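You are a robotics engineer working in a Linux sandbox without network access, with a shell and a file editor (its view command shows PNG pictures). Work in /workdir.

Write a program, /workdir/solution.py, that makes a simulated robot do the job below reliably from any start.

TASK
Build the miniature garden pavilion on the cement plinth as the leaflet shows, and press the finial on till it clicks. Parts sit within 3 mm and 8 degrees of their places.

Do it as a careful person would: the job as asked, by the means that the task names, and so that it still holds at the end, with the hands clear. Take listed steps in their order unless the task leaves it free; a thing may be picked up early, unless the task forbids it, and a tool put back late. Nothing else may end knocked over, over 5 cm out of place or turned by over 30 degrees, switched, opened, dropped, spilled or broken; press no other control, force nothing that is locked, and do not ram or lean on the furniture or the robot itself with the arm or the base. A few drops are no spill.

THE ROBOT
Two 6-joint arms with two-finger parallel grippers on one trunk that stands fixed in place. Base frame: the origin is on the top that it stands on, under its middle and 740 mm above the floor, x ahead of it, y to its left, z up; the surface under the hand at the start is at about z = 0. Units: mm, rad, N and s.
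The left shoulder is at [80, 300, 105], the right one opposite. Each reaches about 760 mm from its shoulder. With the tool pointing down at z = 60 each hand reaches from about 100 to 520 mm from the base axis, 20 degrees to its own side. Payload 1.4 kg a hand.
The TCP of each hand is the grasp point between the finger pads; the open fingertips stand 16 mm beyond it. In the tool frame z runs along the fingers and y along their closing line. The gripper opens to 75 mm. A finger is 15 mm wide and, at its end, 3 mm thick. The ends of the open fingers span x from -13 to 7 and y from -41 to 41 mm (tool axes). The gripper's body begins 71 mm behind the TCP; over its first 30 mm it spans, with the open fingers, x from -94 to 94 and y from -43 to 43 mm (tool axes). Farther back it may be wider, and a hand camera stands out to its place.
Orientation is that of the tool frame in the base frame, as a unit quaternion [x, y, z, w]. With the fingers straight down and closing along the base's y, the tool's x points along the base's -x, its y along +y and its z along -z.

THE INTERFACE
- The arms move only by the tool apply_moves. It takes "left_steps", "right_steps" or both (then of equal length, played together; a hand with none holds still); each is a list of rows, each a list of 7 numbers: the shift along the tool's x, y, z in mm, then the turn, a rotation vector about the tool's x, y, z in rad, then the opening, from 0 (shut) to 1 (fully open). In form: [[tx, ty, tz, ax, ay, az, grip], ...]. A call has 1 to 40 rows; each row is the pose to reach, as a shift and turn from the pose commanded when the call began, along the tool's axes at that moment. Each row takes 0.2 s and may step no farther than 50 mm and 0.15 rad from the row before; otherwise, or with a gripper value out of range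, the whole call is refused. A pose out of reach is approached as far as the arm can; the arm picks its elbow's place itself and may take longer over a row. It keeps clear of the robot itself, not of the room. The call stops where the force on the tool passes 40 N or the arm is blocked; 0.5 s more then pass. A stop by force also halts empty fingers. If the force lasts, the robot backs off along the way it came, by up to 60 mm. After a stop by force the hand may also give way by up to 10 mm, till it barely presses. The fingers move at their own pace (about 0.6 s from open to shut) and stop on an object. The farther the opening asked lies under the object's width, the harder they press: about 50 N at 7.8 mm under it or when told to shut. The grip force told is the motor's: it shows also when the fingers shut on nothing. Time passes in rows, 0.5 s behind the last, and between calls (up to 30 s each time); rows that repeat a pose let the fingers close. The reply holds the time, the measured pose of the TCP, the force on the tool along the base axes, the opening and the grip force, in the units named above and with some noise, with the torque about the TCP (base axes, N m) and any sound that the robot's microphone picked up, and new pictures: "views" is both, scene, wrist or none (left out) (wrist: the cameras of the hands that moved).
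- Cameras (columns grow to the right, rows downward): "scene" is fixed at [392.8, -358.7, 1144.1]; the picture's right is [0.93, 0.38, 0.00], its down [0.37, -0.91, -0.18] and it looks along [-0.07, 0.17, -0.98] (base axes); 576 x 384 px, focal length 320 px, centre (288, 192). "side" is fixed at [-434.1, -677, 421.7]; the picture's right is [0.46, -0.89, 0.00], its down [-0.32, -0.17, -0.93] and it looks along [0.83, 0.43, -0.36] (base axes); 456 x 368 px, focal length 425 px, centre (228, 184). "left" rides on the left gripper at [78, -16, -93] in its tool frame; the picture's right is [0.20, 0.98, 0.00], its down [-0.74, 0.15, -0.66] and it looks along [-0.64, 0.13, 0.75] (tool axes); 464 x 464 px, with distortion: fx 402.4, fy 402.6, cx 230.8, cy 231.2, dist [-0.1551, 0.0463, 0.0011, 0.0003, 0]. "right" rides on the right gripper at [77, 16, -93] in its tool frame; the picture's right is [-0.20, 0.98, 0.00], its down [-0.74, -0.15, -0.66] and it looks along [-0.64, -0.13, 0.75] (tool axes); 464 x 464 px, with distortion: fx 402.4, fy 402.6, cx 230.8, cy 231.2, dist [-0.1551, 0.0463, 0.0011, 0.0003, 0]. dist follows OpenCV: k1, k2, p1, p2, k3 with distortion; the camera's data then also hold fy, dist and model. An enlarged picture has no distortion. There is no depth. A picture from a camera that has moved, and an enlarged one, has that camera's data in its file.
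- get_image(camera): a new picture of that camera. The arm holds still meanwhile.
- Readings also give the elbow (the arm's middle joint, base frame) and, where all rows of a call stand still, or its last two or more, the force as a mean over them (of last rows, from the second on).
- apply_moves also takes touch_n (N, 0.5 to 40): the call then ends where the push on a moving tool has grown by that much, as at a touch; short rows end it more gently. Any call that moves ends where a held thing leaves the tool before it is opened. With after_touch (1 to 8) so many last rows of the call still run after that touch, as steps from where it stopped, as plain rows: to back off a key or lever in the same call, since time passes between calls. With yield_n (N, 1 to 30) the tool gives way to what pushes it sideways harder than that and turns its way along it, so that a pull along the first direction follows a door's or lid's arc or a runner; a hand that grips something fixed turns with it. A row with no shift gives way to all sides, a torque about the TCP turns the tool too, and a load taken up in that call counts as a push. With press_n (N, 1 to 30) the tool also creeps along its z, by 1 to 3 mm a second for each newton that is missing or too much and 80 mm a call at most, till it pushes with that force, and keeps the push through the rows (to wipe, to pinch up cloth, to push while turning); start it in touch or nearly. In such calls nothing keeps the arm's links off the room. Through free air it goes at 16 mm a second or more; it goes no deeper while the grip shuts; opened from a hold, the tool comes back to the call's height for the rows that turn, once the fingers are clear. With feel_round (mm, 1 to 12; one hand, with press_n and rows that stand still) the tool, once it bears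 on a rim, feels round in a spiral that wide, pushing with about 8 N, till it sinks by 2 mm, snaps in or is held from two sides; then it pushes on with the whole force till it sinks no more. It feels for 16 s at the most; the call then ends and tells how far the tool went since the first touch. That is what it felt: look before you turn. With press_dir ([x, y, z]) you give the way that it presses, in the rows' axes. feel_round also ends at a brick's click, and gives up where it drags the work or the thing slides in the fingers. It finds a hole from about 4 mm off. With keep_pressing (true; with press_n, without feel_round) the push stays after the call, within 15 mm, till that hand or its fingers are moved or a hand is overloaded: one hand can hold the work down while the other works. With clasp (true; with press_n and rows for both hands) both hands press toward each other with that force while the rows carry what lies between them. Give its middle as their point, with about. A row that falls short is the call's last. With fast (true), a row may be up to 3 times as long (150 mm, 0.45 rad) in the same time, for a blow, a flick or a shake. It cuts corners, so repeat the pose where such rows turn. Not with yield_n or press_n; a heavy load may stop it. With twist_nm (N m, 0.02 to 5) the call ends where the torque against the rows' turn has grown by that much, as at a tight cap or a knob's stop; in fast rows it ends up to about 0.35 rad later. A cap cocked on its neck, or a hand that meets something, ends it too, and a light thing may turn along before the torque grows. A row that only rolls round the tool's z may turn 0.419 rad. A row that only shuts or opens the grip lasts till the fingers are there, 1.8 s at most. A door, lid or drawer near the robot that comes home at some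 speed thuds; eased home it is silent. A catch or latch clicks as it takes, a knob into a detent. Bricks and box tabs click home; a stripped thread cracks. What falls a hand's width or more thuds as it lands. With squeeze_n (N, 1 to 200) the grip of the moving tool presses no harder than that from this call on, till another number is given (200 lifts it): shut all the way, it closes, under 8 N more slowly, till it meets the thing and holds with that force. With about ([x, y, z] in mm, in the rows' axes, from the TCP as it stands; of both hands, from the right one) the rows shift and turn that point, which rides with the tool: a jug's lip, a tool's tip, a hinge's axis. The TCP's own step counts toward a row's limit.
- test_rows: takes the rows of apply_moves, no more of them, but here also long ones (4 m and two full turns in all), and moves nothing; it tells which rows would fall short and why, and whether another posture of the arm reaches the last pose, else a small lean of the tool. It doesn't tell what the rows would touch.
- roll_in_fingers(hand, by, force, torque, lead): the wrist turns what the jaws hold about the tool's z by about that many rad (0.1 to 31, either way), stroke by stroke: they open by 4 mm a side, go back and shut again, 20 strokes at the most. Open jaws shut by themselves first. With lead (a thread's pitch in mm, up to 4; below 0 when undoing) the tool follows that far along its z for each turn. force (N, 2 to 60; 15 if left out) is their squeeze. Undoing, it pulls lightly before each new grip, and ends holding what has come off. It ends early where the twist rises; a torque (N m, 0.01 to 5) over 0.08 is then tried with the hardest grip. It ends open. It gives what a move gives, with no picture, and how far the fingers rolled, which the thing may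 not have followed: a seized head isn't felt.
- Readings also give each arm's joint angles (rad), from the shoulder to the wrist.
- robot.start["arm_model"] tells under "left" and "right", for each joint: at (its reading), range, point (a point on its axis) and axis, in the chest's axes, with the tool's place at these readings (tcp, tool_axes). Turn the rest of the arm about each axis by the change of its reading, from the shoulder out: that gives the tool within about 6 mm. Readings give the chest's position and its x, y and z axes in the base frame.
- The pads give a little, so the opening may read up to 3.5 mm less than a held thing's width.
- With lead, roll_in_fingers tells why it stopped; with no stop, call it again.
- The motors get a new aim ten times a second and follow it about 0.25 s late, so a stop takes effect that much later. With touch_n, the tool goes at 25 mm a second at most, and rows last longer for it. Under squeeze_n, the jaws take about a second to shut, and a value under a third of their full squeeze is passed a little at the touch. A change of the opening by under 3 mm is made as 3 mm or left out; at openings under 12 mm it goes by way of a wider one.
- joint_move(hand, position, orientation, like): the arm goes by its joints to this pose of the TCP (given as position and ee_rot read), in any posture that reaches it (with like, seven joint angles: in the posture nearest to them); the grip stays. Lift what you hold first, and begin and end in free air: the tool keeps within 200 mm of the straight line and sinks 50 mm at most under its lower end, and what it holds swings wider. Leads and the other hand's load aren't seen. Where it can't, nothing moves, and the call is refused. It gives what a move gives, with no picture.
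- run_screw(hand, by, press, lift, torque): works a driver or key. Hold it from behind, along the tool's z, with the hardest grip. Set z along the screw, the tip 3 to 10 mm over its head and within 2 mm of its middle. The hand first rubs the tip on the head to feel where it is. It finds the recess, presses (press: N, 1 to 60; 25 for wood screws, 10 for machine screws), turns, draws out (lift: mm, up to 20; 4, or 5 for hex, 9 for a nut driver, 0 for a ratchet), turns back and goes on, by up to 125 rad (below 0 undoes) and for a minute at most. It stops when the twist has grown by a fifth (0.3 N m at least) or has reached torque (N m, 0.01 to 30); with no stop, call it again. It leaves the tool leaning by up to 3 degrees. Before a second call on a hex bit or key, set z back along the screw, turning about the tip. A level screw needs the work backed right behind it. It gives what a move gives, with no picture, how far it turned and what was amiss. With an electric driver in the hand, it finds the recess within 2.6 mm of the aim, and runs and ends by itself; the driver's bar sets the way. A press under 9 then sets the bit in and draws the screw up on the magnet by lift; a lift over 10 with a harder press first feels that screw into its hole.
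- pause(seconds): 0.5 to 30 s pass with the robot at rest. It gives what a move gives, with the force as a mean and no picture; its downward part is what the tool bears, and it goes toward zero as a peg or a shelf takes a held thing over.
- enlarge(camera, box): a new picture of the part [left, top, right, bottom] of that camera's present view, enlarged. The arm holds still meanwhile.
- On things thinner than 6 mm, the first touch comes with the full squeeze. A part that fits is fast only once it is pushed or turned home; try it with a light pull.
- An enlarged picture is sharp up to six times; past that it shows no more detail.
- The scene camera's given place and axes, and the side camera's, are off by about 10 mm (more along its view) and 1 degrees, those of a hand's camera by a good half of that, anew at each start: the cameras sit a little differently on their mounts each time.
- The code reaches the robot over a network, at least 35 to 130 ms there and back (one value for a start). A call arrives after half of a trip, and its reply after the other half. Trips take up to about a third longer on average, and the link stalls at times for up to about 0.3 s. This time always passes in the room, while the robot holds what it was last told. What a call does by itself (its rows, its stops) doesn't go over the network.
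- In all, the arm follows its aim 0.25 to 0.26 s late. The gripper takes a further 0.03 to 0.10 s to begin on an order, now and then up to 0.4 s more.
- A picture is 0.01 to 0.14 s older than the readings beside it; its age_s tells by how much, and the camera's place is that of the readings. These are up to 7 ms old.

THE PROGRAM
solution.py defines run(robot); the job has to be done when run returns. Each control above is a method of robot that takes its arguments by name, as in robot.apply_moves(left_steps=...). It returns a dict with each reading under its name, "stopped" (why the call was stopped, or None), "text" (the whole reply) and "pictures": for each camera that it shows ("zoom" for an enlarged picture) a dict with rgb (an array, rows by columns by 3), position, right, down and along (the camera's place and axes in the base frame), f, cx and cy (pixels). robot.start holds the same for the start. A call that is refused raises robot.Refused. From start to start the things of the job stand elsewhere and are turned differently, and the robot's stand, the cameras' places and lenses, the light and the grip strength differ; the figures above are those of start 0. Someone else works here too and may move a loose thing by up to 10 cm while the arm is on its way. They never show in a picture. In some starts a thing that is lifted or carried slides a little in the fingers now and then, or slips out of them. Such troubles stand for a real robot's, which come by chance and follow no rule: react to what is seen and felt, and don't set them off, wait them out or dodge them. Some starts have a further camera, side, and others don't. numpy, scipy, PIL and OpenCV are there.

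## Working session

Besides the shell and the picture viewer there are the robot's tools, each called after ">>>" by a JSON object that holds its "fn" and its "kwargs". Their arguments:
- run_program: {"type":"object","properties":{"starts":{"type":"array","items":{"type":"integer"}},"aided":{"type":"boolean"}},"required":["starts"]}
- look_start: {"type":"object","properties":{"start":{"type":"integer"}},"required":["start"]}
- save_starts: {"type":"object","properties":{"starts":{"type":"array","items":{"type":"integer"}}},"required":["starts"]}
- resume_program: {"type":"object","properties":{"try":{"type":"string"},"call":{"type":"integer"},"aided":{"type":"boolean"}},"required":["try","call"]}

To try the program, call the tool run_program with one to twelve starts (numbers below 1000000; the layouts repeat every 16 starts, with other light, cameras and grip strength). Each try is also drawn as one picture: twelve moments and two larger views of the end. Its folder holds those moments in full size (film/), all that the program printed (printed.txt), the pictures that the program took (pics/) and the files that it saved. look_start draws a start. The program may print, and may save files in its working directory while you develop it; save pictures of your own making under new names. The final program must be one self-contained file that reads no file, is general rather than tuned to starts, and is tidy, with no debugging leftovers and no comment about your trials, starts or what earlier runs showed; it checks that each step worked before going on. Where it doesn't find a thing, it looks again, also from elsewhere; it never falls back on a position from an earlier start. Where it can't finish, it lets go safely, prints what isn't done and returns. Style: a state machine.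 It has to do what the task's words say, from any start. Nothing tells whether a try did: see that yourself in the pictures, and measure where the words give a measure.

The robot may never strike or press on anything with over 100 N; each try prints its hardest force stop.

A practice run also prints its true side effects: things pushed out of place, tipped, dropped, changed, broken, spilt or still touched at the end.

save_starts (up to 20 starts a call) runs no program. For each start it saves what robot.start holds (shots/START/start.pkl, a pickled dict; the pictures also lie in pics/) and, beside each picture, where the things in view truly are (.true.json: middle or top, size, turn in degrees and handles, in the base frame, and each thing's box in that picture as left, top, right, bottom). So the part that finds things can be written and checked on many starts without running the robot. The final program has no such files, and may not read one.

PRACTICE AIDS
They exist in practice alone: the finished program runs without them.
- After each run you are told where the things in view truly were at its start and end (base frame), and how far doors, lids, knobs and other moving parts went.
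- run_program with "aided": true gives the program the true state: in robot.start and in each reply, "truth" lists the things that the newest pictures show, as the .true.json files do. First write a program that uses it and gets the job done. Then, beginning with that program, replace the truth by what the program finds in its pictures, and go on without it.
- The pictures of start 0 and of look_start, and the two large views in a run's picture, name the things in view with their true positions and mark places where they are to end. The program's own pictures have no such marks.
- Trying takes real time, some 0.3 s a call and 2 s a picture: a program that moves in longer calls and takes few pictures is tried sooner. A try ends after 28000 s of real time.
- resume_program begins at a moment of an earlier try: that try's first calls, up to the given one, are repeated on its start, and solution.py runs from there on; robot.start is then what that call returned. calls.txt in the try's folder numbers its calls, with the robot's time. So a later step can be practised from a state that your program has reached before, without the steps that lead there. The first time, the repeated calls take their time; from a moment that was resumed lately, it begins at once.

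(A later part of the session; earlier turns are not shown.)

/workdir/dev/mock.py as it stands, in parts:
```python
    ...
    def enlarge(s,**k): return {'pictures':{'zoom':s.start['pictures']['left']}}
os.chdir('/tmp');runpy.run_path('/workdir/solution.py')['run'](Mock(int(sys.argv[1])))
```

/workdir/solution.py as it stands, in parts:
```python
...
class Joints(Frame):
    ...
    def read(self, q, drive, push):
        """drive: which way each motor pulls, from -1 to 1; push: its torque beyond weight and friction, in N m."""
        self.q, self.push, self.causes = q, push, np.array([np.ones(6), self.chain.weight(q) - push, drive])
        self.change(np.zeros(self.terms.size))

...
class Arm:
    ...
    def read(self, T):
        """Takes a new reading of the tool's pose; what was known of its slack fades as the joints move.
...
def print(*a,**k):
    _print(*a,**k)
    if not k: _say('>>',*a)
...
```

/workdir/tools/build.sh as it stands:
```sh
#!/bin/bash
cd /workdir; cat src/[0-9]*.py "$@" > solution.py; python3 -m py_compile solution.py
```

```bash
cd /workdir && cat src/35_vision.py
```

```text
# ----------------------------------------------------------------------------
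# Vision: a shape's pose is found by laying its edges on those of a picture.
# ----------------------------------------------------------------------------

def told_pose(picture):
    return pose(nearest_rotation(np.array([picture[k] for k in ("right", "down", "along")], float).T), picture["position"])


class Camera(Frame):
    """cast: by how much its colours are off, going by the blue of the table top in its first picture."""
    BLUE = np.array([-0.245, -0.135])

    def __init__(self, belief, parent, local, covariance, picture):
        super().__init__(belief, parent, local, covariance)
        logs = np.log(cv2.blur(np.ascontiguousarray(picture["rgb"]), (5, 5)).reshape(-1, 3) + 8.0)
        off = -np.diff(logs[logs[:, 1] > 4.3]) - self.BLUE
        blue = off[(np.abs(off) < 0.16).all(1)]
        self.cast = np.median(blue, 0) if len(blue) > 0.03 * len(logs) else np.zeros(2)


class View:
    """A picture without distortion, taken by a camera."""
    MARGIN = 60

    def __init__(self, picture, camera):
        self.camera, self.f, self.centre = camera, picture["f"], np.array([picture["cx"], picture["cy"]]) - 0.5
        self.rgb = np.ascontiguousarray(picture["rgb"])
        self.size = np.array(self.rgb.shape[1::-1])
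        self.image = cv2.GaussianBlur(np.log(self.rgb.astype(np.float32) + 25), (0, 0), 0.8)
        self.grain = float(np.median(np.linalg.norm(self.image[2::3, ::3] - self.image[:-2:3, ::3], axis=2))) / 2
        self._coarse, self._masks = {}, {}

    @cached_property
    def colours(self):
        """Each pixel's hue in degrees, its saturation and its brightness."""
        rgb = cv2.GaussianBlur(self.rgb.astype(np.float32), (0, 0), 0.8)
        red, green, blue = cv2.split(np.log(rgb + 8))
        saturation, hue = cv2.cartToPolar(red - green - float(self.camera.cast[0] + 0.01),
                                          green - blue - float(self.camera.cast[1] + 0.06), angleInDegrees=True)
        return hue, saturation, rgb[..., 1]

    def mask(self, colour):
        if colour not in self._masks:
            self._masks[colour] = colour.mask(self).astype(np.float32)
        return self._masks[colour]

    def project(self, points):
        """The pixels of points that are given in the camera's frame."""
        return points[..., :2] / np.maximum(points[..., 2:], 1.0) * self.f + self.centre

    def at(self, image, points):
        """What an image of this view holds at these points of the room; 0 outside of it."""
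        pixels = self.project(carry(inverse(self.camera.T), np.atleast_2d(points))).astype(np.float32)
        pixels = pixels.reshape(len(pixels), -1, 2)
        return cv2.remap(image, pixels, None, cv2.INTER_LINEAR).reshape(np.shape(points)[:-1])

    def contains(self, pixels, border=4):
        return ((pixels > border) & (pixels < self.size - 1 - border)).all(-1)

    def edge_offsets(self, pixels, normals, reach):
        """For each pixel: how far along its normal edges of the same direction lie, and how sure each is."""
        steps = np.arange(-reach - 2, reach + 3)
        along = normals[:, ::-1] * [1, -1]
        strips = []
        for side in -2, 0, 2:
            at = (pixels[:, None] + normals[:, None] * steps[:, None] + side * along[:, None]).astype(np.float32)
            strips.append(cv2.remap(self.image, at[..., 0], at[..., 1], cv2.INTER_LINEAR, borderMode=cv2.BORDER_REPLICATE))
        mean = sum(strips) / 3
        across = np.linalg.norm(mean[:, 2:] - mean[:, :-2], axis=2) / 2
        lengthwise = np.linalg.norm(strips[2] - strips[0], axis=2)[:, 2:-2] / 4
        a, b, c = across[:, :-2], across[:, 1:-1], across[:, 2:]
        floor = 0.005 + 1.2 * self.grain
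        peak = (b >= a) & (b > c) & (b > floor) & (lengthwise < 0.5 * b + self.grain)
        offsets = steps[2:-2] + np.clip(0.5 * (a - c) / np.minimum(a - 2 * b + c, -1e-9), -1, 1)
        return offsets, np.where(peak, np.minimum(np.sqrt(b / (5 * floor)), 1), 0)

    def coarse_edges(self, shrink):
        """Smooth maps of the edges in 12 directions, on a grid that is shrink pixels wide."""
        if shrink not in self._coarse:
            small = cv2.resize(self.image, None, fx=1 / shrink, fy=1 / shrink, interpolation=cv2.INTER_AREA)
            gx, gy = cv2.Sobel(small, cv2.CV_32F, 1, 0) / 8, cv2.Sobel(small, cv2.CV_32F, 0, 1) / 8
            maps = []
            for a in np.arange(12) * np.pi / 12:
                across = np.linalg.norm(gx * np.cos(a) + gy * np.sin(a), axis=2)
                along = np.linalg.norm(gy * np.cos(a) - gx * np.sin(a), axis=2)
                edge = np.sqrt(np.clip((across - 1.5 * along - 0.5 * self.grain) / 0.08, 0, 1))
                maps.append(cv2.GaussianBlur(edge, (0, 0), 0.8) - 0.7 * cv2.GaussianBlur(edge, (0, 0), 4))
            self._coarse[shrink] = np.pad(np.array(maps, np.float32), [(0, 0)] + [(self.MARGIN, self.MARGIN)] * 2)
        return self._coarse[shrink]

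    def match(self, pixels, normals, shrink, reach):
        """How well edges lie on the picture's after each shift of up to reach cells, which are shrink pixels wide."""
        windows = np.lib.stride_tricks.sliding_window_view(self.coarse_edges(shrink), 2 * reach[::-1] + 1, axis=(1, 2))
        layer = np.round(np.arctan2(normals[:, 1], normals[:, 0]) * 12 / np.pi).astype(int) % 12
        cells = np.round((pixels + 0.5) / shrink - 0.5).astype(int) + self.MARGIN - reach
        cells = np.clip(cells, 0, np.array(windows.shape[2:0:-1]) - 1)
        return windows[layer, cells[:, 1], cells[:, 0]].mean(0)


class Sight:
    """A shape in a view. T: its pose in the camera's frame, expected with this covariance.
    beside, before: (shape, pose, halo) of what may hide it, in its own frame and in the camera's."""
    EDGE_NOISE = 1.5

    def __init__(self, view, shape, T, covariance, beside=(), before=()):
        self.view, self.shape, self.beside, self.before = view, shape, beside, before
        self.T, self.expected, self.covariance, self.firmness = T, T, covariance, np.linalg.inv(covariance)

    def showing(self, points):
        """Which of these points of the shape the camera can see."""
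        back, seen = inverse(self.T), carry(self.T, points)
        keep = np.flatnonzero(self.view.contains(self.view.project(seen)) & (seen[:, 2] > 15))
        covers = [(self.shape, np.eye(4), -0.12), *self.beside] + [(s, back @ T, halo) for s, T, halo in self.before]
        for shape, T, halo in covers:
            into = inverse(T)
            keep = keep[~shape.hides(carry(into, points[keep]), carry(into, back[:3, 3]), halo)]
        return keep

    def sample(self, step=5.0):
        """Spreads points over the edges that show."""
        lines = self.shape.edges(inverse(self.T)[:3, 3])
        ends = self.view.project(carry(self.T, lines))
        span = np.linalg.norm(ends[:, 1] - ends[:, 0], axis=1) + 1e-9
        marks = np.r_[0, np.cumsum(np.minimum(span, 1500) * (carry(self.T, lines)[..., 2] > 15).all(1))]
        at = np.arange(step / 2, marks[-1], step)
        line = np.searchsorted(marks, at) - 1
        points = lines[line, 0] + (lines[line, 1] - lines[line, 0]) * ((at - marks[line]) / np.diff(marks)[line])[:, None]
        keep = self.showing(points)
        self.points = points[keep]
        self.normals = ((ends[:, 1] - ends[:, 0]) / span[:, None])[line[keep], ::-1] * [-1, 1]
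        return len(keep)

    def pixels(self):
        return self.view.project(carry(self.T, self.points))

    def rates(self, directions):
        """How the points move along these picture directions as the pose changes."""
        Q = carry(self.T, self.points)
        g = np.c_[directions, -(directions * Q[:, :2]).sum(1) / Q[:, 2]] * self.view.f / Q[:, 2:] @ self.T[:3, :3]
        return np.c_[g, np.cross(self.points, g)]

    def refine(self, widths):
        """Fits the pose to ever nearer edges. support: the share of the shape's edges that the picture bears out."""
        self.support, self.information, self.pull = 0.0, np.zeros((6, 6)), np.zeros(6)
        for width in widths:
            if self.sample() < 6:
                return
            start, rows = self.pixels(), np.arange(len(self.points))
            offsets, sureness = self.view.edge_offsets(start, self.normals, int(2.5 * width) + 1)
            for last in False, False, False, False, True:
                left = offsets - ((self.pixels() - start) * self.normals).sum(1)[:, None]
                weights = sureness / (1 + (left / width) ** 2) ** 2
                best, J = weights.argmax(1), self.rates(self.normals)
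                weighted = J.T * weights[rows, best] / max(self.EDGE_NOISE, width) ** 2
                self.information, self.pull = weighted @ J, weighted @ left[rows, best]
                if not last:
                    self.T = nudge(self.T, np.linalg.solve(self.information + self.firmness,
                                                           self.pull + self.firmness @ gap(self.T, self.expected)))
            self.support = float((sureness / (1 + (left / 1.6) ** 2) ** 2).max(1).mean())

    @property
    def strain(self):
        off = gap(self.expected, self.T)
        return float(off @ self.firmness @ off)

    def shares(self, colour):
        """How much of what faces the camera is in sight, and how much of that has this colour."""
        skin = self.shape.skin
        seen = skin[self.showing(skin)]
        if len(seen) < 3:
            return 0.0, 0.0
        facing = (~self.shape.hides(skin, inverse(self.T)[:3, 3])).sum()
        return len(seen) / facing, float(self.view.at(self.view.mask(colour), carry(self.view.camera.T @ self.T, seen)).mean())

    def is_of(self, colour):
        """Whether the shape is there: by its edges alone, or by them and its colour."""
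        return self.merit > 0.62 or self.merit > 0.45 and self.shares(colour)[1] > 0.2

    def apartness(self, colour):
        """How much of what lies right around the shape has another colour."""
        outline = cv2.convexHull(self.view.project(carry(self.T, self.shape.corners)).astype(np.int32))
        ring = cv2.fillConvexPoly(cv2.polylines(np.zeros(self.view.size[::-1], np.uint8), [outline], True, 1, 16), outline, 0)
        return 1 - cv2.mean(self.view.mask(colour), ring)[0]

    def guesses(self, draws):
        """Poses that lay the shape's edges on edges of the picture, each with its score, the best first."""
        if self.sample(7.0) < 8:
            return []
        keep = np.linspace(0, len(self.points) - 1, min(len(self.points), 200)).astype(int)
        self.points, self.normals = self.points[keep], self.normals[keep]
        pixels, C = self.pixels(), self.covariance
        J = np.stack([self.rates(np.tile(d, (len(keep), 1))) for d in np.eye(2)], 1)
        slide = J.mean(0)
        S = slide @ C @ slide.T + np.eye(2)
        gain = C @ slide.T @ np.linalg.inv(S)
        shrink = 3 if np.ptp(pixels, axis=0).max() > 130 else 2
        reach = np.minimum(np.ceil(3 * np.sqrt(np.diag(S)) / shrink), View.MARGIN - 2).astype(int) + 1
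        grid = np.stack(np.meshgrid(*[np.arange(-r, r + 1) for r in reach]), -1)
        unlikely = 0.004 * np.einsum("...i,ij,...j", grid * shrink, np.linalg.inv(S), grid * shrink)
        random, root, found = np.random.default_rng(0), np.linalg.cholesky(C), []
        for k in range(draws):
            later = k > draws // 2
            change = (found[k % 5][1] if later else 0) + root @ random.normal(size=6) * (0.4 if later else 1.1) * (k > 0)
            change -= gain @ slide @ change
            score = self.view.match(pixels + J @ change, self.normals, shrink, reach) - unlikely
            best = np.unravel_index(score.argmax(), score.shape)
            found = sorted(found + [(score[best], change + gain @ (grid[best] * shrink))], key=lambda each: -each[0])
        chosen = []
        for score, change in found:
            if all(((J @ (change - other)) ** 2).sum(1).mean() > 9 for _, other in chosen):
                chosen.append((score, change))
        return [(score, nudge(self.T, change)) for score, change in chosen]

    def slides(self, pixels):
        """How well the shape's edges would lie on the picture's with its middle at each of these pixels."""
        middle = carry(self.T, self.shape.middle)
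        size = self.shape.radius * self.view.f / max(middle[2], 100)
        if self.sample(max(size / 8, 4)) < 8:
            return np.zeros(pixels.shape[:-1])
        shrink = int(np.clip(size / 14, 2, 6))
        reach = np.full(2, 80 // shrink)
        scores = self.view.match(self.pixels(), self.normals, shrink, reach)
        return cv2.remap(scores, ((pixels - self.view.project(middle)) / shrink + reach).astype(np.float32), None, cv2.INTER_LINEAR)

    def blur(self):
        """By how many pixels the edges may lie off where they are expected."""
        J = self.rates(self.normals)
        return np.sqrt(np.einsum("ni,ij,nj->", J, self.covariance, J) / len(J))

    @property
    def merit(self):
        return self.support * min(len(self.points) / 12, 1) - 0.003 * self.strain

    @property
    def evidence(self):
        """Unlike merit, this does not gain from a pose in which faint edges would be hidden."""
        return (self.support - 0.15) * len(self.points)

    def search(self, count=3, draws=50):
        """Finds the pose, from as far as it may be."""
        if self.sample() >= 6 and self.blur() > 1.5:
            tried = []
            for self.T in [self.T] + [T for _, T in self.guesses(draws)[:count]]:
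                self.refine((4.0, 2.2, 1.2))
                tried.append((self.merit, self.T))
            self.T = max(tried, key=lambda each: each[0])[1]
        self.refine((1.8, 1.2))
        return self


def box_around(whole, seen, radius):
    """The part of a camera's picture that shows a ball, whose middle is given in the camera's frame."""
    size = np.array(whole["rgb"].shape[1::-1])
    part = size * np.clip(2 * radius * whole["f"] / seen[2] / size.min(), 1 / 8, 1)
    corner = np.clip(seen[:2] / seen[2] * whole["f"] + [whole["cx"], whole["cy"]] - part / 2, 0, size - part)
    return np.r_[corner, corner + part].astype(int).tolist()


def mosaic(whole, tiles, zoom):
    """One sharp picture from enlarged tiles, each matched in brightness to the whole picture."""
    size = tuple(zoom * np.array(whole["rgb"].shape[1::-1]))
    plain = cv2.resize(whole["rgb"], size, interpolation=cv2.INTER_CUBIC)
    sharp = dict(whole, rgb=plain.copy(), **{key: whole[key] * zoom for key in ("f", "cx", "cy")})
    for tile in tiles:
        scale = sharp["f"] / tile["f"]
        M = np.c_[scale * np.eye(2), [sharp[c] - 0.5 - scale * (tile[c] - 0.5) for c in ("cx", "cy")]]
        laid = cv2.warpAffine(tile["rgb"], M, size, flags=cv2.INTER_CUBIC, borderMode=cv2.BORDER_REPLICATE)
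        inside = cv2.warpAffine(np.ones(tile["rgb"].shape[:2], np.uint8), M, size, flags=cv2.INTER_NEAREST) > 0
        gain = np.median((plain[inside][::7] + 1.0) / (laid[inside][::7] + 1.0))
        sharp["rgb"][inside] = np.clip(laid[inside] * gain, 0, 255)
    return sharp
```

```bash
cd /workdir && cat > /tmp/e3.py <<'EOF'
s=open('/workdir/src/10_geometry.py').read()
doc='''"""Builds the miniature garden pavilion on its plinth, in the leaflet's order, and presses the finial on.

All things are found by fitting their shapes to the cameras' pictures, and the same fits tell how the soft arms
stand off their readings. The states of Job, at the end of this file, follow each other like this:

    at first        fold_arms > survey (> sweep) > choose; calibrate before an arm's first errand
    for each part   choose > pick > reach > grasp > bring > post_watcher (> pass_tier) > hover > dip
                    > sink (> press) > release > check; after a miss, withdraw > hover; to grasp anew, set_down
    if need be      judge_plinth > hook > pull, before the posts go in
    after trouble   recover > trace (a fallen part) or survey
    at last         put_away > report
"""

'''
if not s.startswith('"""'): open('/workdir/src/10_geometry.py','w').write(doc+s)
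EOF
python3 /tmp/e3.py; mv resume.txt old/resume_058.txt; tools/build.sh; python3 - <<'EOF'
import ast,re,collections
s=open('/workdir/solution.py').read();t=ast.parse(s)
code=re.sub(r'""".*?"""','',s,flags=re.S)
w=collections.Counter(re.findall(r'[A-Za-z_]\w*',code))
names=set()
for n in ast.walk(t):
    if isinstance(n,(ast.FunctionDef,ast.ClassDef)): names.add(n.name)
    if isinstance(n,ast.Name) and isinstance(n.ctx,ast.Store): names.add(n.id)
    if isinstance(n,ast.Attribute) and isinstance(n.ctx,ast.Store): names.add(n.attr)
    if isinstance(n,ast.alias): names.add(n.asname or n.name)
print([n for n in names if w[n]<2])
loads=collections.Counter(n.attr for n in ast.walk(t) if isinstance(n,ast.Attribute) and isinstance(n.ctx,ast.Load))
print('attrs never read',{n.attr for n in ast.walk(t) if isinstance(n,ast.Attribute) and isinstance(n.ctx,ast.Store) and not loads[n.attr]})
for f in ast.walk(t):
    if isinstance(f,ast.FunctionDef):
        st={n.id for n in ast.walk(f) if isinstance(n,ast.Name) and isinstance(n.ctx,ast.Store)}|{a.arg for a in f.args.args}
        ld={n.id for n in ast.walk(f) if isinstance(n,ast.Name) and isinstance(n.ctx,ast.Load)}
        u=st-ld-{'_','self'}
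        if u: print(f.name,u)
print(max(map(len,s.split('\n'))),len(s.split('\n')))
EOF
grep -n "print(" solution.py
```

```text
[]
attrs never read set()
run_up {'lag'}
155 2656
2078:                print(f"{state.__name__}: {trouble}")
2185:        print("Not found:", ", ".join(thing.kind.name for thing in world.things if not thing.known))
2563:            print(f"The {part.kind.name} is not to be seen in its place.")
2572:            print(f"The {part.kind.name} is in its place.")
2651:        print("Not put in place: " + ", ".join(missing) if missing else "The pavilion is built, and the finial has clicked on.")
```

>>> {"fn": "run_program", "kwargs": {"starts": [176,177,178,179,180,181,182,183]}}

```text
start 176: the program ran to its end; ended at 1323 s after 815 calls; force stops 0; side effects: none; picture: runs/061_start176/film.png
truly, at the start (base frame, mm): cement plinth middle [510.0, -194.0, 15.0], turned -82.0 degrees; step block middle [376.0, -632.0, 10.0], turned 25.0 degrees; miniature table middle [354.0, -449.0, 19.0], turned 28.0 degrees; drum stool middle [397.0, -544.0, 13.0], turned -108.0 degrees; drum stool middle [521.0, -589.0, 13.0], turned 21.0 degrees; grooved post middle [255.0, 179.0, 56.0], turned -117.0 degrees; grooved post middle [227.0, 126.0, 56.0], turned -117.0 degrees; grooved post middle [200.0, 73.0, 56.0], turned -117.0 degrees; grooved post middle [172.0, 19.0, 56.0], turned -117.0 degrees; low railing middle [283.0, 125.0, 22.0], turned -117.0 degrees; low railing middle [232.0, 27.0, 22.0], turned -117.0 degrees; lattice screen middle [295.0, 57.0, 41.0], turned -117.0 degrees; beam frame middle [262.0, -192.0, 6.0], turned 44.0 degrees; large roof middle [589.0, -449.0, 32.0], turned -143.0 degrees; small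 roof middle [125.0, -453.0, 25.0], turned 103.0 degrees; finial middle [319.0, -377.0, 7.0], turned -143.0 degrees
truly, at the end (base frame, mm): cement plinth middle [488.0, -190.0, 15.0], turned -102.0 degrees; step block middle [418.0, -176.0, 17.0], turned -102.0 degrees; miniature table middle [507.0, -194.0, 37.0], turned 42.0 degrees; drum stool middle [495.0, -162.0, 31.0], turned -54.0 degrees; drum stool middle [484.0, -219.0, 31.0], turned 56.0 degrees; grooved post middle [444.0, -232.0, 68.0], turned 168.0 degrees; grooved post middle [464.0, -134.0, 68.0], turned 168.0 degrees; grooved post middle [562.0, -154.0, 68.0], turned 168.0 degrees; grooved post middle [542.0, -253.0, 68.0], turned 169.0 degrees; low railing middle [375.0, 56.0, 2.0], turned -136.0 degrees; low railing middle [513.0, -144.0, 46.0], turned 168.0 degrees; lattice screen middle [552.0, -203.0, 65.0], turned -102.0 degrees; beam frame middle [262.0, -192.0, 6.0], turned 44.0 degrees; large roof middle [589.0, -449.0, 32.0], turned -143.0 degrees; small roof middle [125.0, -453.0, 25.0], turned 103.0 degrees; finial middle [319.0, -377.0, 7.0], turned -143.0 degrees
The step block is in its place.
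The drum stool is in its place.
The miniature table is in its place.
The drum stool is in its place.
The grooved post is in its place.
The grooved post is in its place.
The grooved post is in its place.
The grooved post is in its place.
The lattice screen is in its place.
The low railing is in its place.
bring: the right arm was stopped: stopped in row 7 (right hand): the held thing left the tool; the commanded pose is now the measured one
choose: neither hand can bring the low railing to its place
choose: neither hand can bring the low railing to its place
choose: neither hand can bring the low railing to its place
choose: neither hand can bring the low railing to its place
choose: neither hand can bring the low railing to its place
choose: neither hand can bring the low railing to its place
choose: neither hand can bring the low railing to its place
choose: neither hand can bring the low railing to its place
choose: neither hand can bring the low railing to its place
Not put in place: low railing, beam frame, large roof, small roof, finial

start 177: the program ran to its end; ended at 1251 s after 822 calls; force stops 0; side effects: none; picture: runs/061_start177/film.png
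truly, at the start (base frame, mm): cement plinth middle [190.0, -91.0, 15.0], turned -91.0 degrees; step block middle [353.0, -373.0, 10.0], turned 19.0 degrees; miniature table middle [296.0, 41.0, 19.0], turned -15.0 degrees; drum stool middle [644.0, -73.0, 13.0], turned 149.0 degrees; drum stool middle [539.0, -352.0, 13.0], turned -121.0 degrees; grooved post middle [218.0, 298.0, 56.0], turned -94.0 degrees; grooved post middle [214.0, 238.0, 56.0], turned -94.0 degrees; grooved post middle [210.0, 178.0, 56.0], turned -94.0 degrees; grooved post middle [206.0, 118.0, 56.0], turned -94.0 degrees; low railing middle [266.0, 260.0, 22.0], turned -94.0 degrees; low railing middle [258.0, 150.0, 22.0], turned -94.0 degrees; lattice screen middle [304.0, 202.0, 41.0], turned -94.0 degrees; beam frame middle [416.0, 309.0, 6.0], turned -165.0 degrees; large roof middle [427.0, -197.0, 32.0], turned 11.0 degrees; small roof middle [451.0, -358.0, 25.0], turned 10.0 degrees; finial middle [267.0, -324.0, 7.0], turned -25.0 degrees
truly, at the end (base frame, mm): cement plinth middle [190.0, -91.0, 15.0], turned -91.0 degrees; step block middle [118.0, -88.0, 17.0], turned -91.0 degrees; miniature table middle [209.0, -91.0, 37.0], turned -9.0 degrees; drum stool middle [191.0, -62.0, 31.0], turned -156.0 degrees; drum stool middle [190.0, -119.0, 31.0], turned -114.0 degrees; grooved post middle [254.0, -142.0, 68.0], turned 89.0 degrees; grooved post middle [156.0, -40.0, 68.0], turned 179.0 degrees; grooved post middle [256.0, -42.0, 68.0], turned 179.0 degrees; grooved post middle [154.0, -140.0, 68.0], turned -91.0 degrees; low railing middle [204.0, -141.0, 46.0], turned 179.0 degrees; low railing middle [207.0, -41.0, 46.0], turned 179.0 degrees; lattice screen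 middle [255.0, -93.0, 65.0], turned -91.0 degrees; beam frame middle [206.0, -91.0, 116.0], turned 89.0 degrees; large roof middle [206.0, -91.0, 146.0], turned 89.0 degrees; small roof middle [206.0, -90.0, 196.0], turned 88.0 degrees; finial middle [206.0, -90.0, 225.0], turned -124.0 degrees
The step block is in its place.
The drum stool is in its place.
The drum stool is in its place.
The miniature table is in its place.
The grooved post is in its place.
The grooved post is in its place.
The grooved post is in its place.
The grooved post is in its place.
The lattice screen is in its place.
The low railing is in its place.
The low railing is in its place.
The beam frame is in its place.
The large roof is in its place.
The small roof is in its place.
The finial is in its place.
The pavilion is built, and the finial has clicked on.

start 178: the program ran to its end; ended at 1788 s after 1179 calls; force stops 0; side effects: none; picture: runs/061_start178/film.png
truly, at the start (base frame, mm): cement plinth middle [370.0, -185.0, 15.0], turned -95.0 degrees; step block middle [106.0, -116.0, 10.0], turned -173.0 degrees; miniature table middle [214.0, -366.0, 19.0], turned -117.0 degrees; drum stool middle [218.0, -241.0, 13.0], turned 117.0 degrees; drum stool middle [476.0, -627.0, 13.0], turned -148.0 degrees; grooved post middle [259.0, 132.0, 56.0], turned -92.0 degrees; grooved post middle [257.0, 72.0, 56.0], turned -92.0 degrees; grooved post middle [256.0, 12.0, 56.0], turned -92.0 degrees; grooved post middle [254.0, -48.0, 56.0], turned -92.0 degrees; low railing middle [308.0, 96.0, 22.0], turned -92.0 degrees; low railing middle [305.0, -14.0, 22.0], turned -92.0 degrees; lattice screen middle [348.0, 40.0, 41.0], turned -92.0 degrees; beam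 frame middle [456.0, 96.0, 6.0], turned 168.0 degrees; large roof middle [592.0, -422.0, 32.0], turned 15.0 degrees; small roof middle [321.0, -388.0, 25.0], turned -162.0 degrees; finial middle [90.0, -554.0, 7.0], turned 118.0 degrees
truly, at the end (base frame, mm): cement plinth middle [370.0, -185.0, 15.0], turned -95.0 degrees; step block middle [298.0, -178.0, 17.0], turned -95.0 degrees; miniature table middle [389.0, -187.0, 37.0], turned -24.0 degrees; drum stool middle [373.0, -156.0, 31.0], turned 142.0 degrees; drum stool middle [368.0, -214.0, 31.0], turned -87.0 degrees; grooved post middle [339.0, -132.0, 68.0], turned 175.0 degrees; grooved post middle [331.0, -231.0, 68.0], turned 175.0 degrees; grooved post middle [431.0, -240.0, 68.0], turned 175.0 degrees; grooved post middle [439.0, -140.0, 68.0], turned 175.0 degrees; low railing middle [381.0, -235.0, 46.0], turned 175.0 degrees; low railing middle [390.0, -137.0, 46.0], turned 175.0 degrees; lattice screen middle [434.0, -190.0, 65.0], turned -95.0 degrees; beam frame middle [385.0, -186.0, 116.0], turned 175.0 degrees; large roof middle [386.0, -186.0, 146.0], turned -5.0 degrees; small roof middle [386.0, -186.0, 196.0], turned -95.0 degrees; finial middle [386.0, -186.0, 225.0], turned 147.0 degrees
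The step block is in its place.
The drum stool is in its place.
The drum stool is in its place.
The miniature table is in its place.
The grooved post is in its place.
The grooved post is in its place.
withdraw: the grooved post does not go into its place
The grooved post is in its place.
The grooved post is in its place.
The lattice screen is in its place.
The low railing is in its place.
The low railing is in its place.
The beam frame is in its place.
withdraw: the large roof does not go into its place
The large roof is in its place.
The small roof is in its place.
The finial is in its place.
The pavilion is built, and the finial has clicked on.

start 179: the program ran to its end; ended at 1344 s after 981 calls; force stops 0; side effects: none; picture: runs/061_start179/film.png
truly, at the start (base frame, mm): cement plinth middle [302.0, 85.0, 15.0], turned -88.0 degrees; step block middle [464.0, 14.0, 10.0], turned 109.0 degrees; miniature table middle [353.0, -84.0, 19.0], turned -114.0 degrees; drum stool middle [119.0, -145.0, 13.0], turned 121.0 degrees; drum stool middle [250.0, -199.0, 13.0], turned -37.0 degrees; grooved post middle [194.0, 448.0, 56.0], turned -92.0 degrees; grooved post middle [191.0, 388.0, 56.0], turned -92.0 degrees; grooved post middle [189.0, 328.0, 56.0], turned -92.0 degrees; grooved post middle [187.0, 268.0, 56.0], turned -92.0 degrees; low railing middle [242.0, 412.0, 22.0], turned -92.0 degrees; low railing middle [238.0, 302.0, 22.0], turned -92.0 degrees; lattice screen middle [282.0, 355.0, 41.0], turned -92.0 degrees; beam frame middle [391.0, 264.0, 6.0], turned -90.0 degrees; large roof middle [499.0, -172.0, 32.0], turned 31.0 degrees; small roof middle [393.0, -402.0, 25.0], turned 146.0 degrees; finial middle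 [267.0, -100.0, 7.0], turned -83.0 degrees
truly, at the end (base frame, mm): cement plinth middle [302.0, 85.0, 15.0], turned -88.0 degrees; step block middle [230.0, 83.0, 17.0], turned -89.0 degrees; miniature table middle [321.0, 85.0, 37.0], turned -104.0 degrees; drum stool middle [303.0, 114.0, 31.0], turned 168.0 degrees; drum stool middle [304.0, 56.0, 31.0], turned -5.0 degrees; grooved post middle [368.0, 37.0, 68.0], turned -179.0 degrees; grooved post middle [268.0, 34.0, 68.0], turned -179.0 degrees; grooved post middle [266.0, 134.0, 68.0], turned -178.0 degrees; low railing middle [318.0, 35.0, 46.0], turned -178.0 degrees; low railing middle [316.0, 135.0, 46.0], turned 2.0 degrees; lattice screen middle [367.0, 87.0, 65.0], turned 91.0 degrees; beam frame middle [317.0, 86.0, 116.0], turned -89.0 degrees; large roof middle [318.0, 86.0, 146.0], turned 91.0 degrees; small roof middle [317.0, 86.0, 196.0], turned -89.0 degrees; finial middle [317.0, 86.0, 225.0], turned -109.0 degrees
The step block is in its place.
The drum stool is in its place.
The drum stool is in its place.
The miniature table is in its place.
The grooved post is in its place.
The grooved post is in its place.
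The grooved post is in its place.
The grooved post is in its place.
The lattice screen is in its place.
The low railing is in its place.
The low railing is in its place.
The beam frame is in its place.
The large roof is in its place.
The small roof is in its place.
The finial is in its place.
The pavilion is built, and the finial has clicked on.

start 180: the program ran to its end; ended at 1266 s after 1062 calls; force stops 0; side effects: none; picture: runs/061_start180/film.png
truly, at the start (base frame, mm): cement plinth middle [283.0, -140.0, 15.0], turned -10.0 degrees; step block middle [170.0, -439.0, 10.0], turned 67.0 degrees; miniature table middle [490.0, -135.0, 19.0], turned -117.0 degrees; drum stool middle [548.0, -135.0, 13.0], turned 106.0 degrees; drum stool middle [588.0, -224.0, 13.0], turned 119.0 degrees; grooved post middle [178.0, 231.0, 56.0], turned -98.0 degrees; grooved post middle [169.0, 171.0, 56.0], turned -98.0 degrees; grooved post middle [161.0, 112.0, 56.0], turned -98.0 degrees; grooved post middle [152.0, 52.0, 56.0], turned -98.0 degrees; low railing middle [222.0, 189.0, 22.0], turned -98.0 degrees; low railing middle [207.0, 80.0, 22.0], turned -98.0 degrees; lattice screen middle [256.0, 128.0, 41.0], turned -98.0 degrees; beam frame middle [394.0, 159.0, 6.0], turned 81.0 degrees; large roof middle [325.0, -363.0, 32.0], turned -105.0 degrees; small roof middle [407.0, -534.0, 25.0], turned -158.0 degrees; finial middle [416.0, -206.0, 7.0], turned -64.0 degrees
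truly, at the end (base frame, mm): cement plinth middle [283.0, -140.0, 15.0], turned -10.0 degrees; step block middle [271.0, -211.0, 17.0], turned -9.0 degrees; miniature table middle [285.0, -122.0, 37.0], turned -103.0 degrees; drum stool middle [311.0, -144.0, 31.0], turned 112.0 degrees; drum stool middle [254.0, -134.0, 31.0], turned 150.0 degrees; grooved post middle [326.0, -183.0, 68.0], turned 171.0 degrees; grooved post middle [244.0, -68.0, 68.0], turned 170.0 degrees; grooved post middle [227.0, -166.0, 68.0], turned -99.0 degrees; grooved post middle [343.0, -84.0, 68.0], turned -100.0 degrees; low railing middle [235.0, -117.0, 46.0], turned -100.0 degrees; low railing middle [334.0, -134.0, 46.0], turned -100.0 degrees; lattice screen middle [293.0, -76.0, 65.0], turned 170.0 degrees; beam frame middle [285.0, -125.0, 116.0], turned -10.0 degrees; large roof middle [286.0, -125.0, 146.0], turned -10.0 degrees; small roof middle [285.0, -125.0, 196.0], turned -100.0 degrees; finial middle [285.0, -125.0, 225.0], turned -144.0 degrees
pick: the step block is not where it was
The step block is in its place.
The drum stool is in its place.
The drum stool is in its place.
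The miniature table is in its place.
The grooved post is in its place.
The grooved post is in its place.
The grooved post is in its place.
The grooved post is in its place.
The lattice screen is in its place.
The low railing is in its place.
The low railing is in its place.
The beam frame is in its place.
The large roof is in its place.
The small roof is in its place.
The finial is in its place.
The pavilion is built, and the finial has clicked on.

start 181: the program ran to its end; ended at 1226 s after 1055 calls; force stops 0; side effects: none; picture: runs/061_start181/film.png
truly, at the start (base frame, mm): cement plinth middle [216.0, -103.0, 15.0], turned 172.0 degrees; step block middle [195.0, -351.0, 10.0], turned 146.0 degrees; miniature table middle [260.0, -264.0, 19.0], turned -37.0 degrees; drum stool middle [551.0, -329.0, 13.0], turned -70.0 degrees; drum stool middle [438.0, -425.0, 13.0], turned -128.0 degrees; grooved post middle [154.0, 224.0, 56.0], turned -64.0 degrees; grooved post middle [180.0, 170.0, 56.0], turned -64.0 degrees; grooved post middle [206.0, 116.0, 56.0], turned -64.0 degrees; grooved post middle [232.0, 62.0, 56.0], turned -64.0 degrees; low railing middle [214.0, 214.0, 22.0], turned -64.0 degrees; low railing middle [262.0, 115.0, 22.0], turned -64.0 degrees; lattice screen middle [276.0, 183.0, 41.0], turned -64.0 degrees; beam frame middle [435.0, 146.0, 6.0], turned -112.0 degrees; large roof middle [439.0, -175.0, 32.0], turned -69.0 degrees; small roof middle [269.0, -477.0, 25.0], turned -56.0 degrees; finial middle [302.0, -353.0, 7.0], turned 49.0 degrees
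truly, at the end (base frame, mm): cement plinth middle [216.0, -103.0, 15.0], turned 172.0 degrees; step block middle [227.0, -32.0, 17.0], turned 172.0 degrees; miniature table middle [214.0, -122.0, 37.0], turned -83.0 degrees; drum stool middle [244.0, -108.0, 31.0], turned 2.0 degrees; drum stool middle [187.0, -101.0, 31.0], turned 40.0 degrees; grooved post middle [271.0, -76.0, 68.0], turned -98.0 degrees; grooved post middle [172.0, -61.0, 68.0], turned -98.0 degrees; grooved post middle [257.0, -175.0, 68.0], turned 172.0 degrees; grooved post middle [157.0, -160.0, 68.0], turned -98.0 degrees; low railing middle [165.0, -111.0, 46.0], turned -98.0 degrees; low railing middle [263.0, -125.0, 46.0], turned -98.0 degrees; lattice screen middle [208.0, -168.0, 65.0], turned 172.0 degrees; beam frame middle [215.0, -118.0, 116.0], turned 172.0 degrees; large roof middle [215.0, -118.0, 146.0], turned -8.0 degrees; small roof middle [215.0, -118.0, 196.0], turned 82.0 degrees; finial middle [215.0, -118.0, 225.0], turned -123.0 degrees
The step block is in its place.
The drum stool is in its place.
The drum stool is in its place.
The miniature table is in its place.
The grooved post is in its place.
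The grooved post is in its place.
The grooved post is in its place.
The grooved post is in its place.
The lattice screen is in its place.
The low railing is in its place.
The low railing is in its place.
The beam frame is in its place.
The large roof is in its place.
The small roof is in its place.
The finial is in its place.
The pavilion is built, and the finial has clicked on.

start 182: the program ran to its end; ended at 1309 s after 1072 calls; force stops 0; side effects: none; picture: runs/061_start182/film.png
truly, at the start (base frame, mm): cement plinth middle [309.0, -80.0, 15.0], turned -5.0 degrees; step block middle [544.0, -131.0, 10.0], turned 65.0 degrees; miniature table middle [337.0, -460.0, 19.0], turned 96.0 degrees; drum stool middle [456.0, -112.0, 13.0], turned 112.0 degrees; drum stool middle [369.0, -560.0, 13.0], turned 109.0 degrees; grooved post middle [222.0, 251.0, 56.0], turned -87.0 degrees; grooved post middle [226.0, 191.0, 56.0], turned -87.0 degrees; grooved post middle [229.0, 131.0, 56.0], turned -87.0 degrees; grooved post middle [232.0, 72.0, 56.0], turned -87.0 degrees; low railing middle [274.0, 219.0, 22.0], turned -87.0 degrees; low railing middle [280.0, 109.0, 22.0], turned -87.0 degrees; lattice screen middle [319.0, 166.0, 41.0], turned -87.0 degrees; beam frame middle [439.0, 123.0, 6.0], turned -166.0 degrees; large roof middle [391.0, -327.0, 32.0], turned -101.0 degrees; small roof middle [143.0, -430.0, 25.0], turned -110.0 degrees; finial middle [531.0, -416.0, 7.0], turned 61.0 degrees
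truly, at the end (base frame, mm): cement plinth middle [309.0, -80.0, 15.0], turned -5.0 degrees; step block middle [303.0, -152.0, 17.0], turned -5.0 degrees; drum stool middle [279.0, -77.0, 31.0], turned -158.0 degrees; grooved post middle [256.0, -111.0, 68.0], turned 175.0 degrees; grooved post middle [265.0, -11.0, 68.0], turned 175.0 degrees; grooved post middle [356.0, -119.0, 68.0], turned 176.0 degrees; grooved post middle [364.0, -20.0, 68.0], turned -5.0 degrees; low railing middle [260.0, -61.0, 46.0], turned -95.0 degrees; low railing middle [360.0, -69.0, 46.0], turned -95.0 degrees; lattice screen middle [315.0, -15.0, 65.0], turned -5.0 degrees; beam frame middle [311.0, -65.0, 116.0], turned 175.0 degrees; large roof middle [311.0, -66.0, 146.0], turned -5.0 degrees; small roof middle [312.0, -66.0, 196.0], turned -95.0 degrees; finial middle [312.0, -66.0, 225.0], turned -109.0 degrees
The step block is in its place.
The drum stool is in its place.
The drum stool is in its place.
The miniature table is in its place.
The grooved post is in its place.
The grooved post is in its place.
The grooved post is in its place.
The grooved post is in its place.
The lattice screen is in its place.
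The low railing is in its place.
The low railing is in its place.
The beam frame is in its place.
The large roof is in its place.
The small roof is in its place.
The finial is in its place.
The pavilion is built, and the finial has clicked on.

start 183: the program ran to its end; ended at 1348 s after 949 calls; force stops 0; side effects: none; picture: runs/061_start183/film.png
truly, at the start (base frame, mm): cement plinth middle [411.0, -75.0, 15.0], turned -96.0 degrees; step block middle [205.0, 16.0, 10.0], turned -164.0 degrees; miniature table middle [162.0, -341.0, 19.0], turned 64.0 degrees; drum stool middle [439.0, -465.0, 13.0], turned 80.0 degrees; grooved post middle [200.0, 276.0, 56.0], turned -92.0 degrees; grooved post middle [198.0, 216.0, 56.0], turned -92.0 degrees; grooved post middle [196.0, 156.0, 56.0], turned -92.0 degrees; grooved post middle [194.0, 96.0, 56.0], turned -92.0 degrees; low railing middle [249.0, 240.0, 22.0], turned -92.0 degrees; low railing middle [245.0, 130.0, 22.0], turned -92.0 degrees; lattice screen middle [289.0, 183.0, 41.0], turned -92.0 degrees; beam frame middle [425.0, 212.0, 6.0], turned 122.0 degrees; large roof middle [372.0, -346.0, 32.0], turned -96.0 degrees; small roof middle [313.0, -522.0, 25.0], turned -118.0 degrees; finial middle [550.0, -195.0, 7.0], turned -75.0 degrees; parts holder middle [242.0, 185.0, 9.0], turned -92.0 degrees
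truly, at the end (base frame, mm): cement plinth middle [411.0, -74.0, 15.0], turned -96.0 degrees; step block middle [339.0, -66.0, 17.0], turned -96.0 degrees; miniature table middle [430.0, -77.0, 37.0], turned 172.0 degrees; grooved post middle [371.0, -120.0, 68.0], turned 174.0 degrees; grooved post middle [470.0, -131.0, 68.0], turned 174.0 degrees; low railing middle [421.0, -125.0, 46.0], turned 174.0 degrees; low railing middle [432.0, -26.0, 46.0], turned 174.0 degrees; lattice screen middle [475.0, -81.0, 65.0], turned -96.0 degrees; beam frame middle [426.0, -75.0, 116.0], turned 84.0 degrees; large roof middle [426.0, -75.0, 146.0], turned -96.0 degrees; small roof middle [426.0, -76.0, 196.0], turned -6.0 degrees; finial middle [426.0, -76.0, 225.0], turned 74.0 degrees
The step block is in its place.
The drum stool is in its place.
The drum stool is in its place.
The miniature table is in its place.
The grooved post is in its place.
The grooved post is in its place.
The grooved post is in its place.
The grooved post is in its place.
The lattice screen is in its place.
The low railing is in its place.
The low railing is in its place.
pick: the beam frame is not where it was
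The beam frame is in its place.
The large roof is in its place.
The small roof is in its place.
The finial is in its place.
The pavilion is built, and the finial has clicked on.
```

View /workdir/runs/061_start176/film.png

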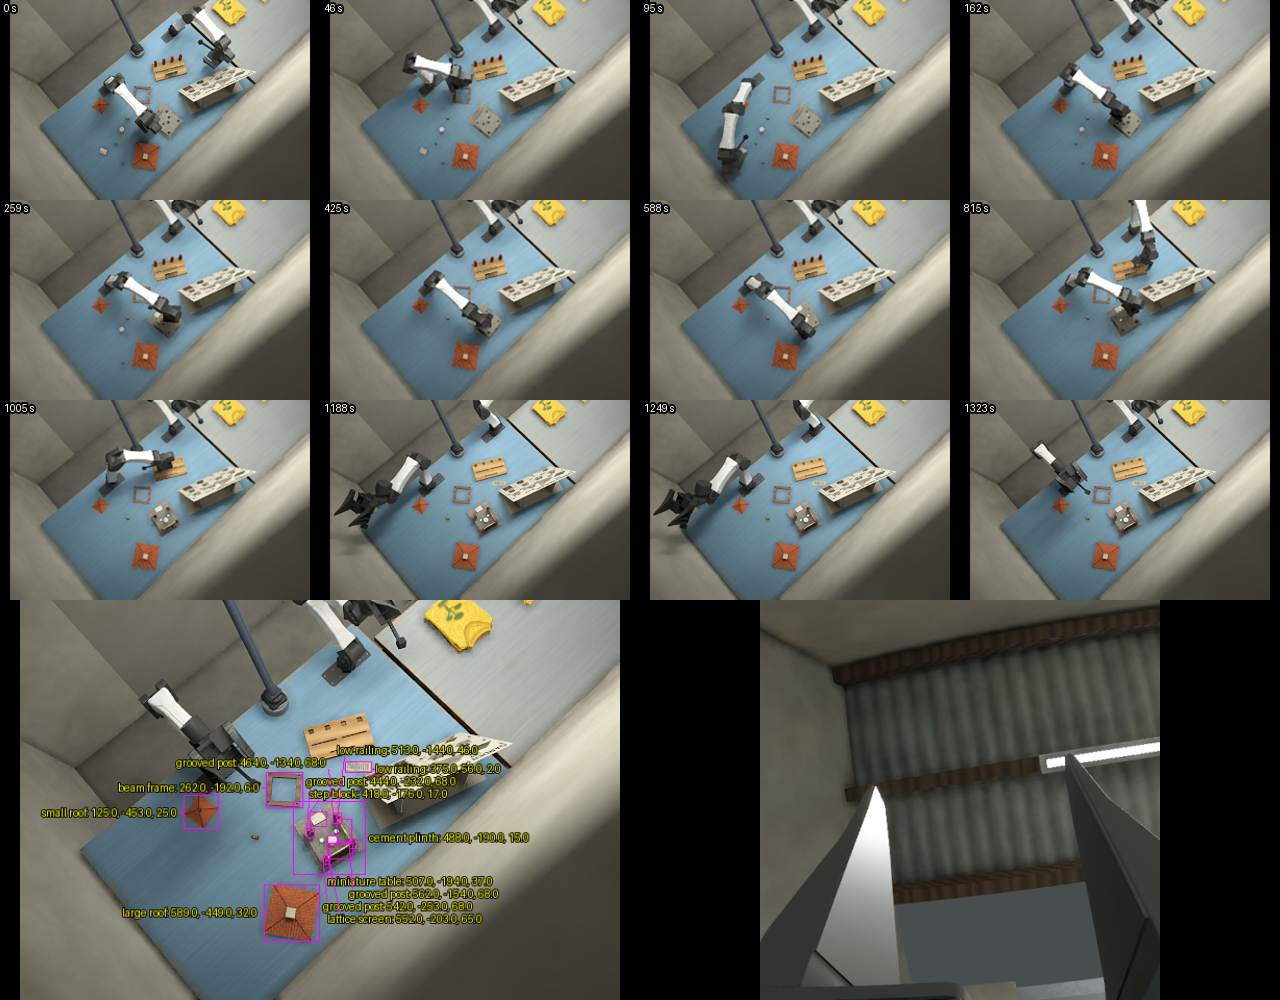

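```bash
cd /workdir && cat tools/judge.py | head -40; python3 tools/judge.py 061; ls runs/061_start176 runs/061_start176/pics | head -30; wc -l runs/061_start176/calls.txt; grep -n "left the tool" -B12 -A6 runs/061_start176/calls.txt | cut -c1-220
```

```text
"""judge.py RUN: states, messages and counts of the tries of a run"""
import sys,glob,re
for d in sorted(glob.glob(f'/workdir/runs/{sys.argv[1]}*')):
    try: L=open(d+'/dev.txt').read()
    except FileNotFoundError: continue
    print(d.split('/')[-1],'withdraws',len(re.findall('->withdraw',L)),'set_downs',L.count('[set_down]'),'pulls',L.count('[pull]'),'presses',L.count('[press]'),re.findall(r'END.*',L), [x[:90] for x in re.findall(r'!! (.*)',L) if 'snap' not in x or 'short' in x][:4])
runs/061_start176:
calls.txt
film
film.png
pics
printed.txt
solution.py

runs/061_start176/pics:
000_left.json
000_left.png
000_right.json
000_right.png
000_scene.json
000_scene.png
000_side.json
000_side.png
007_scene.json
007_scene.png
011_scene.json
011_scene.png
012_zoom.json
012_zoom.png
013_zoom.json
013_zoom.png
014_zoom.json
014_zoom.png
015_zoom.json
015_zoom.png
016_zoom.json
815 runs/061_start176/calls.txt
```

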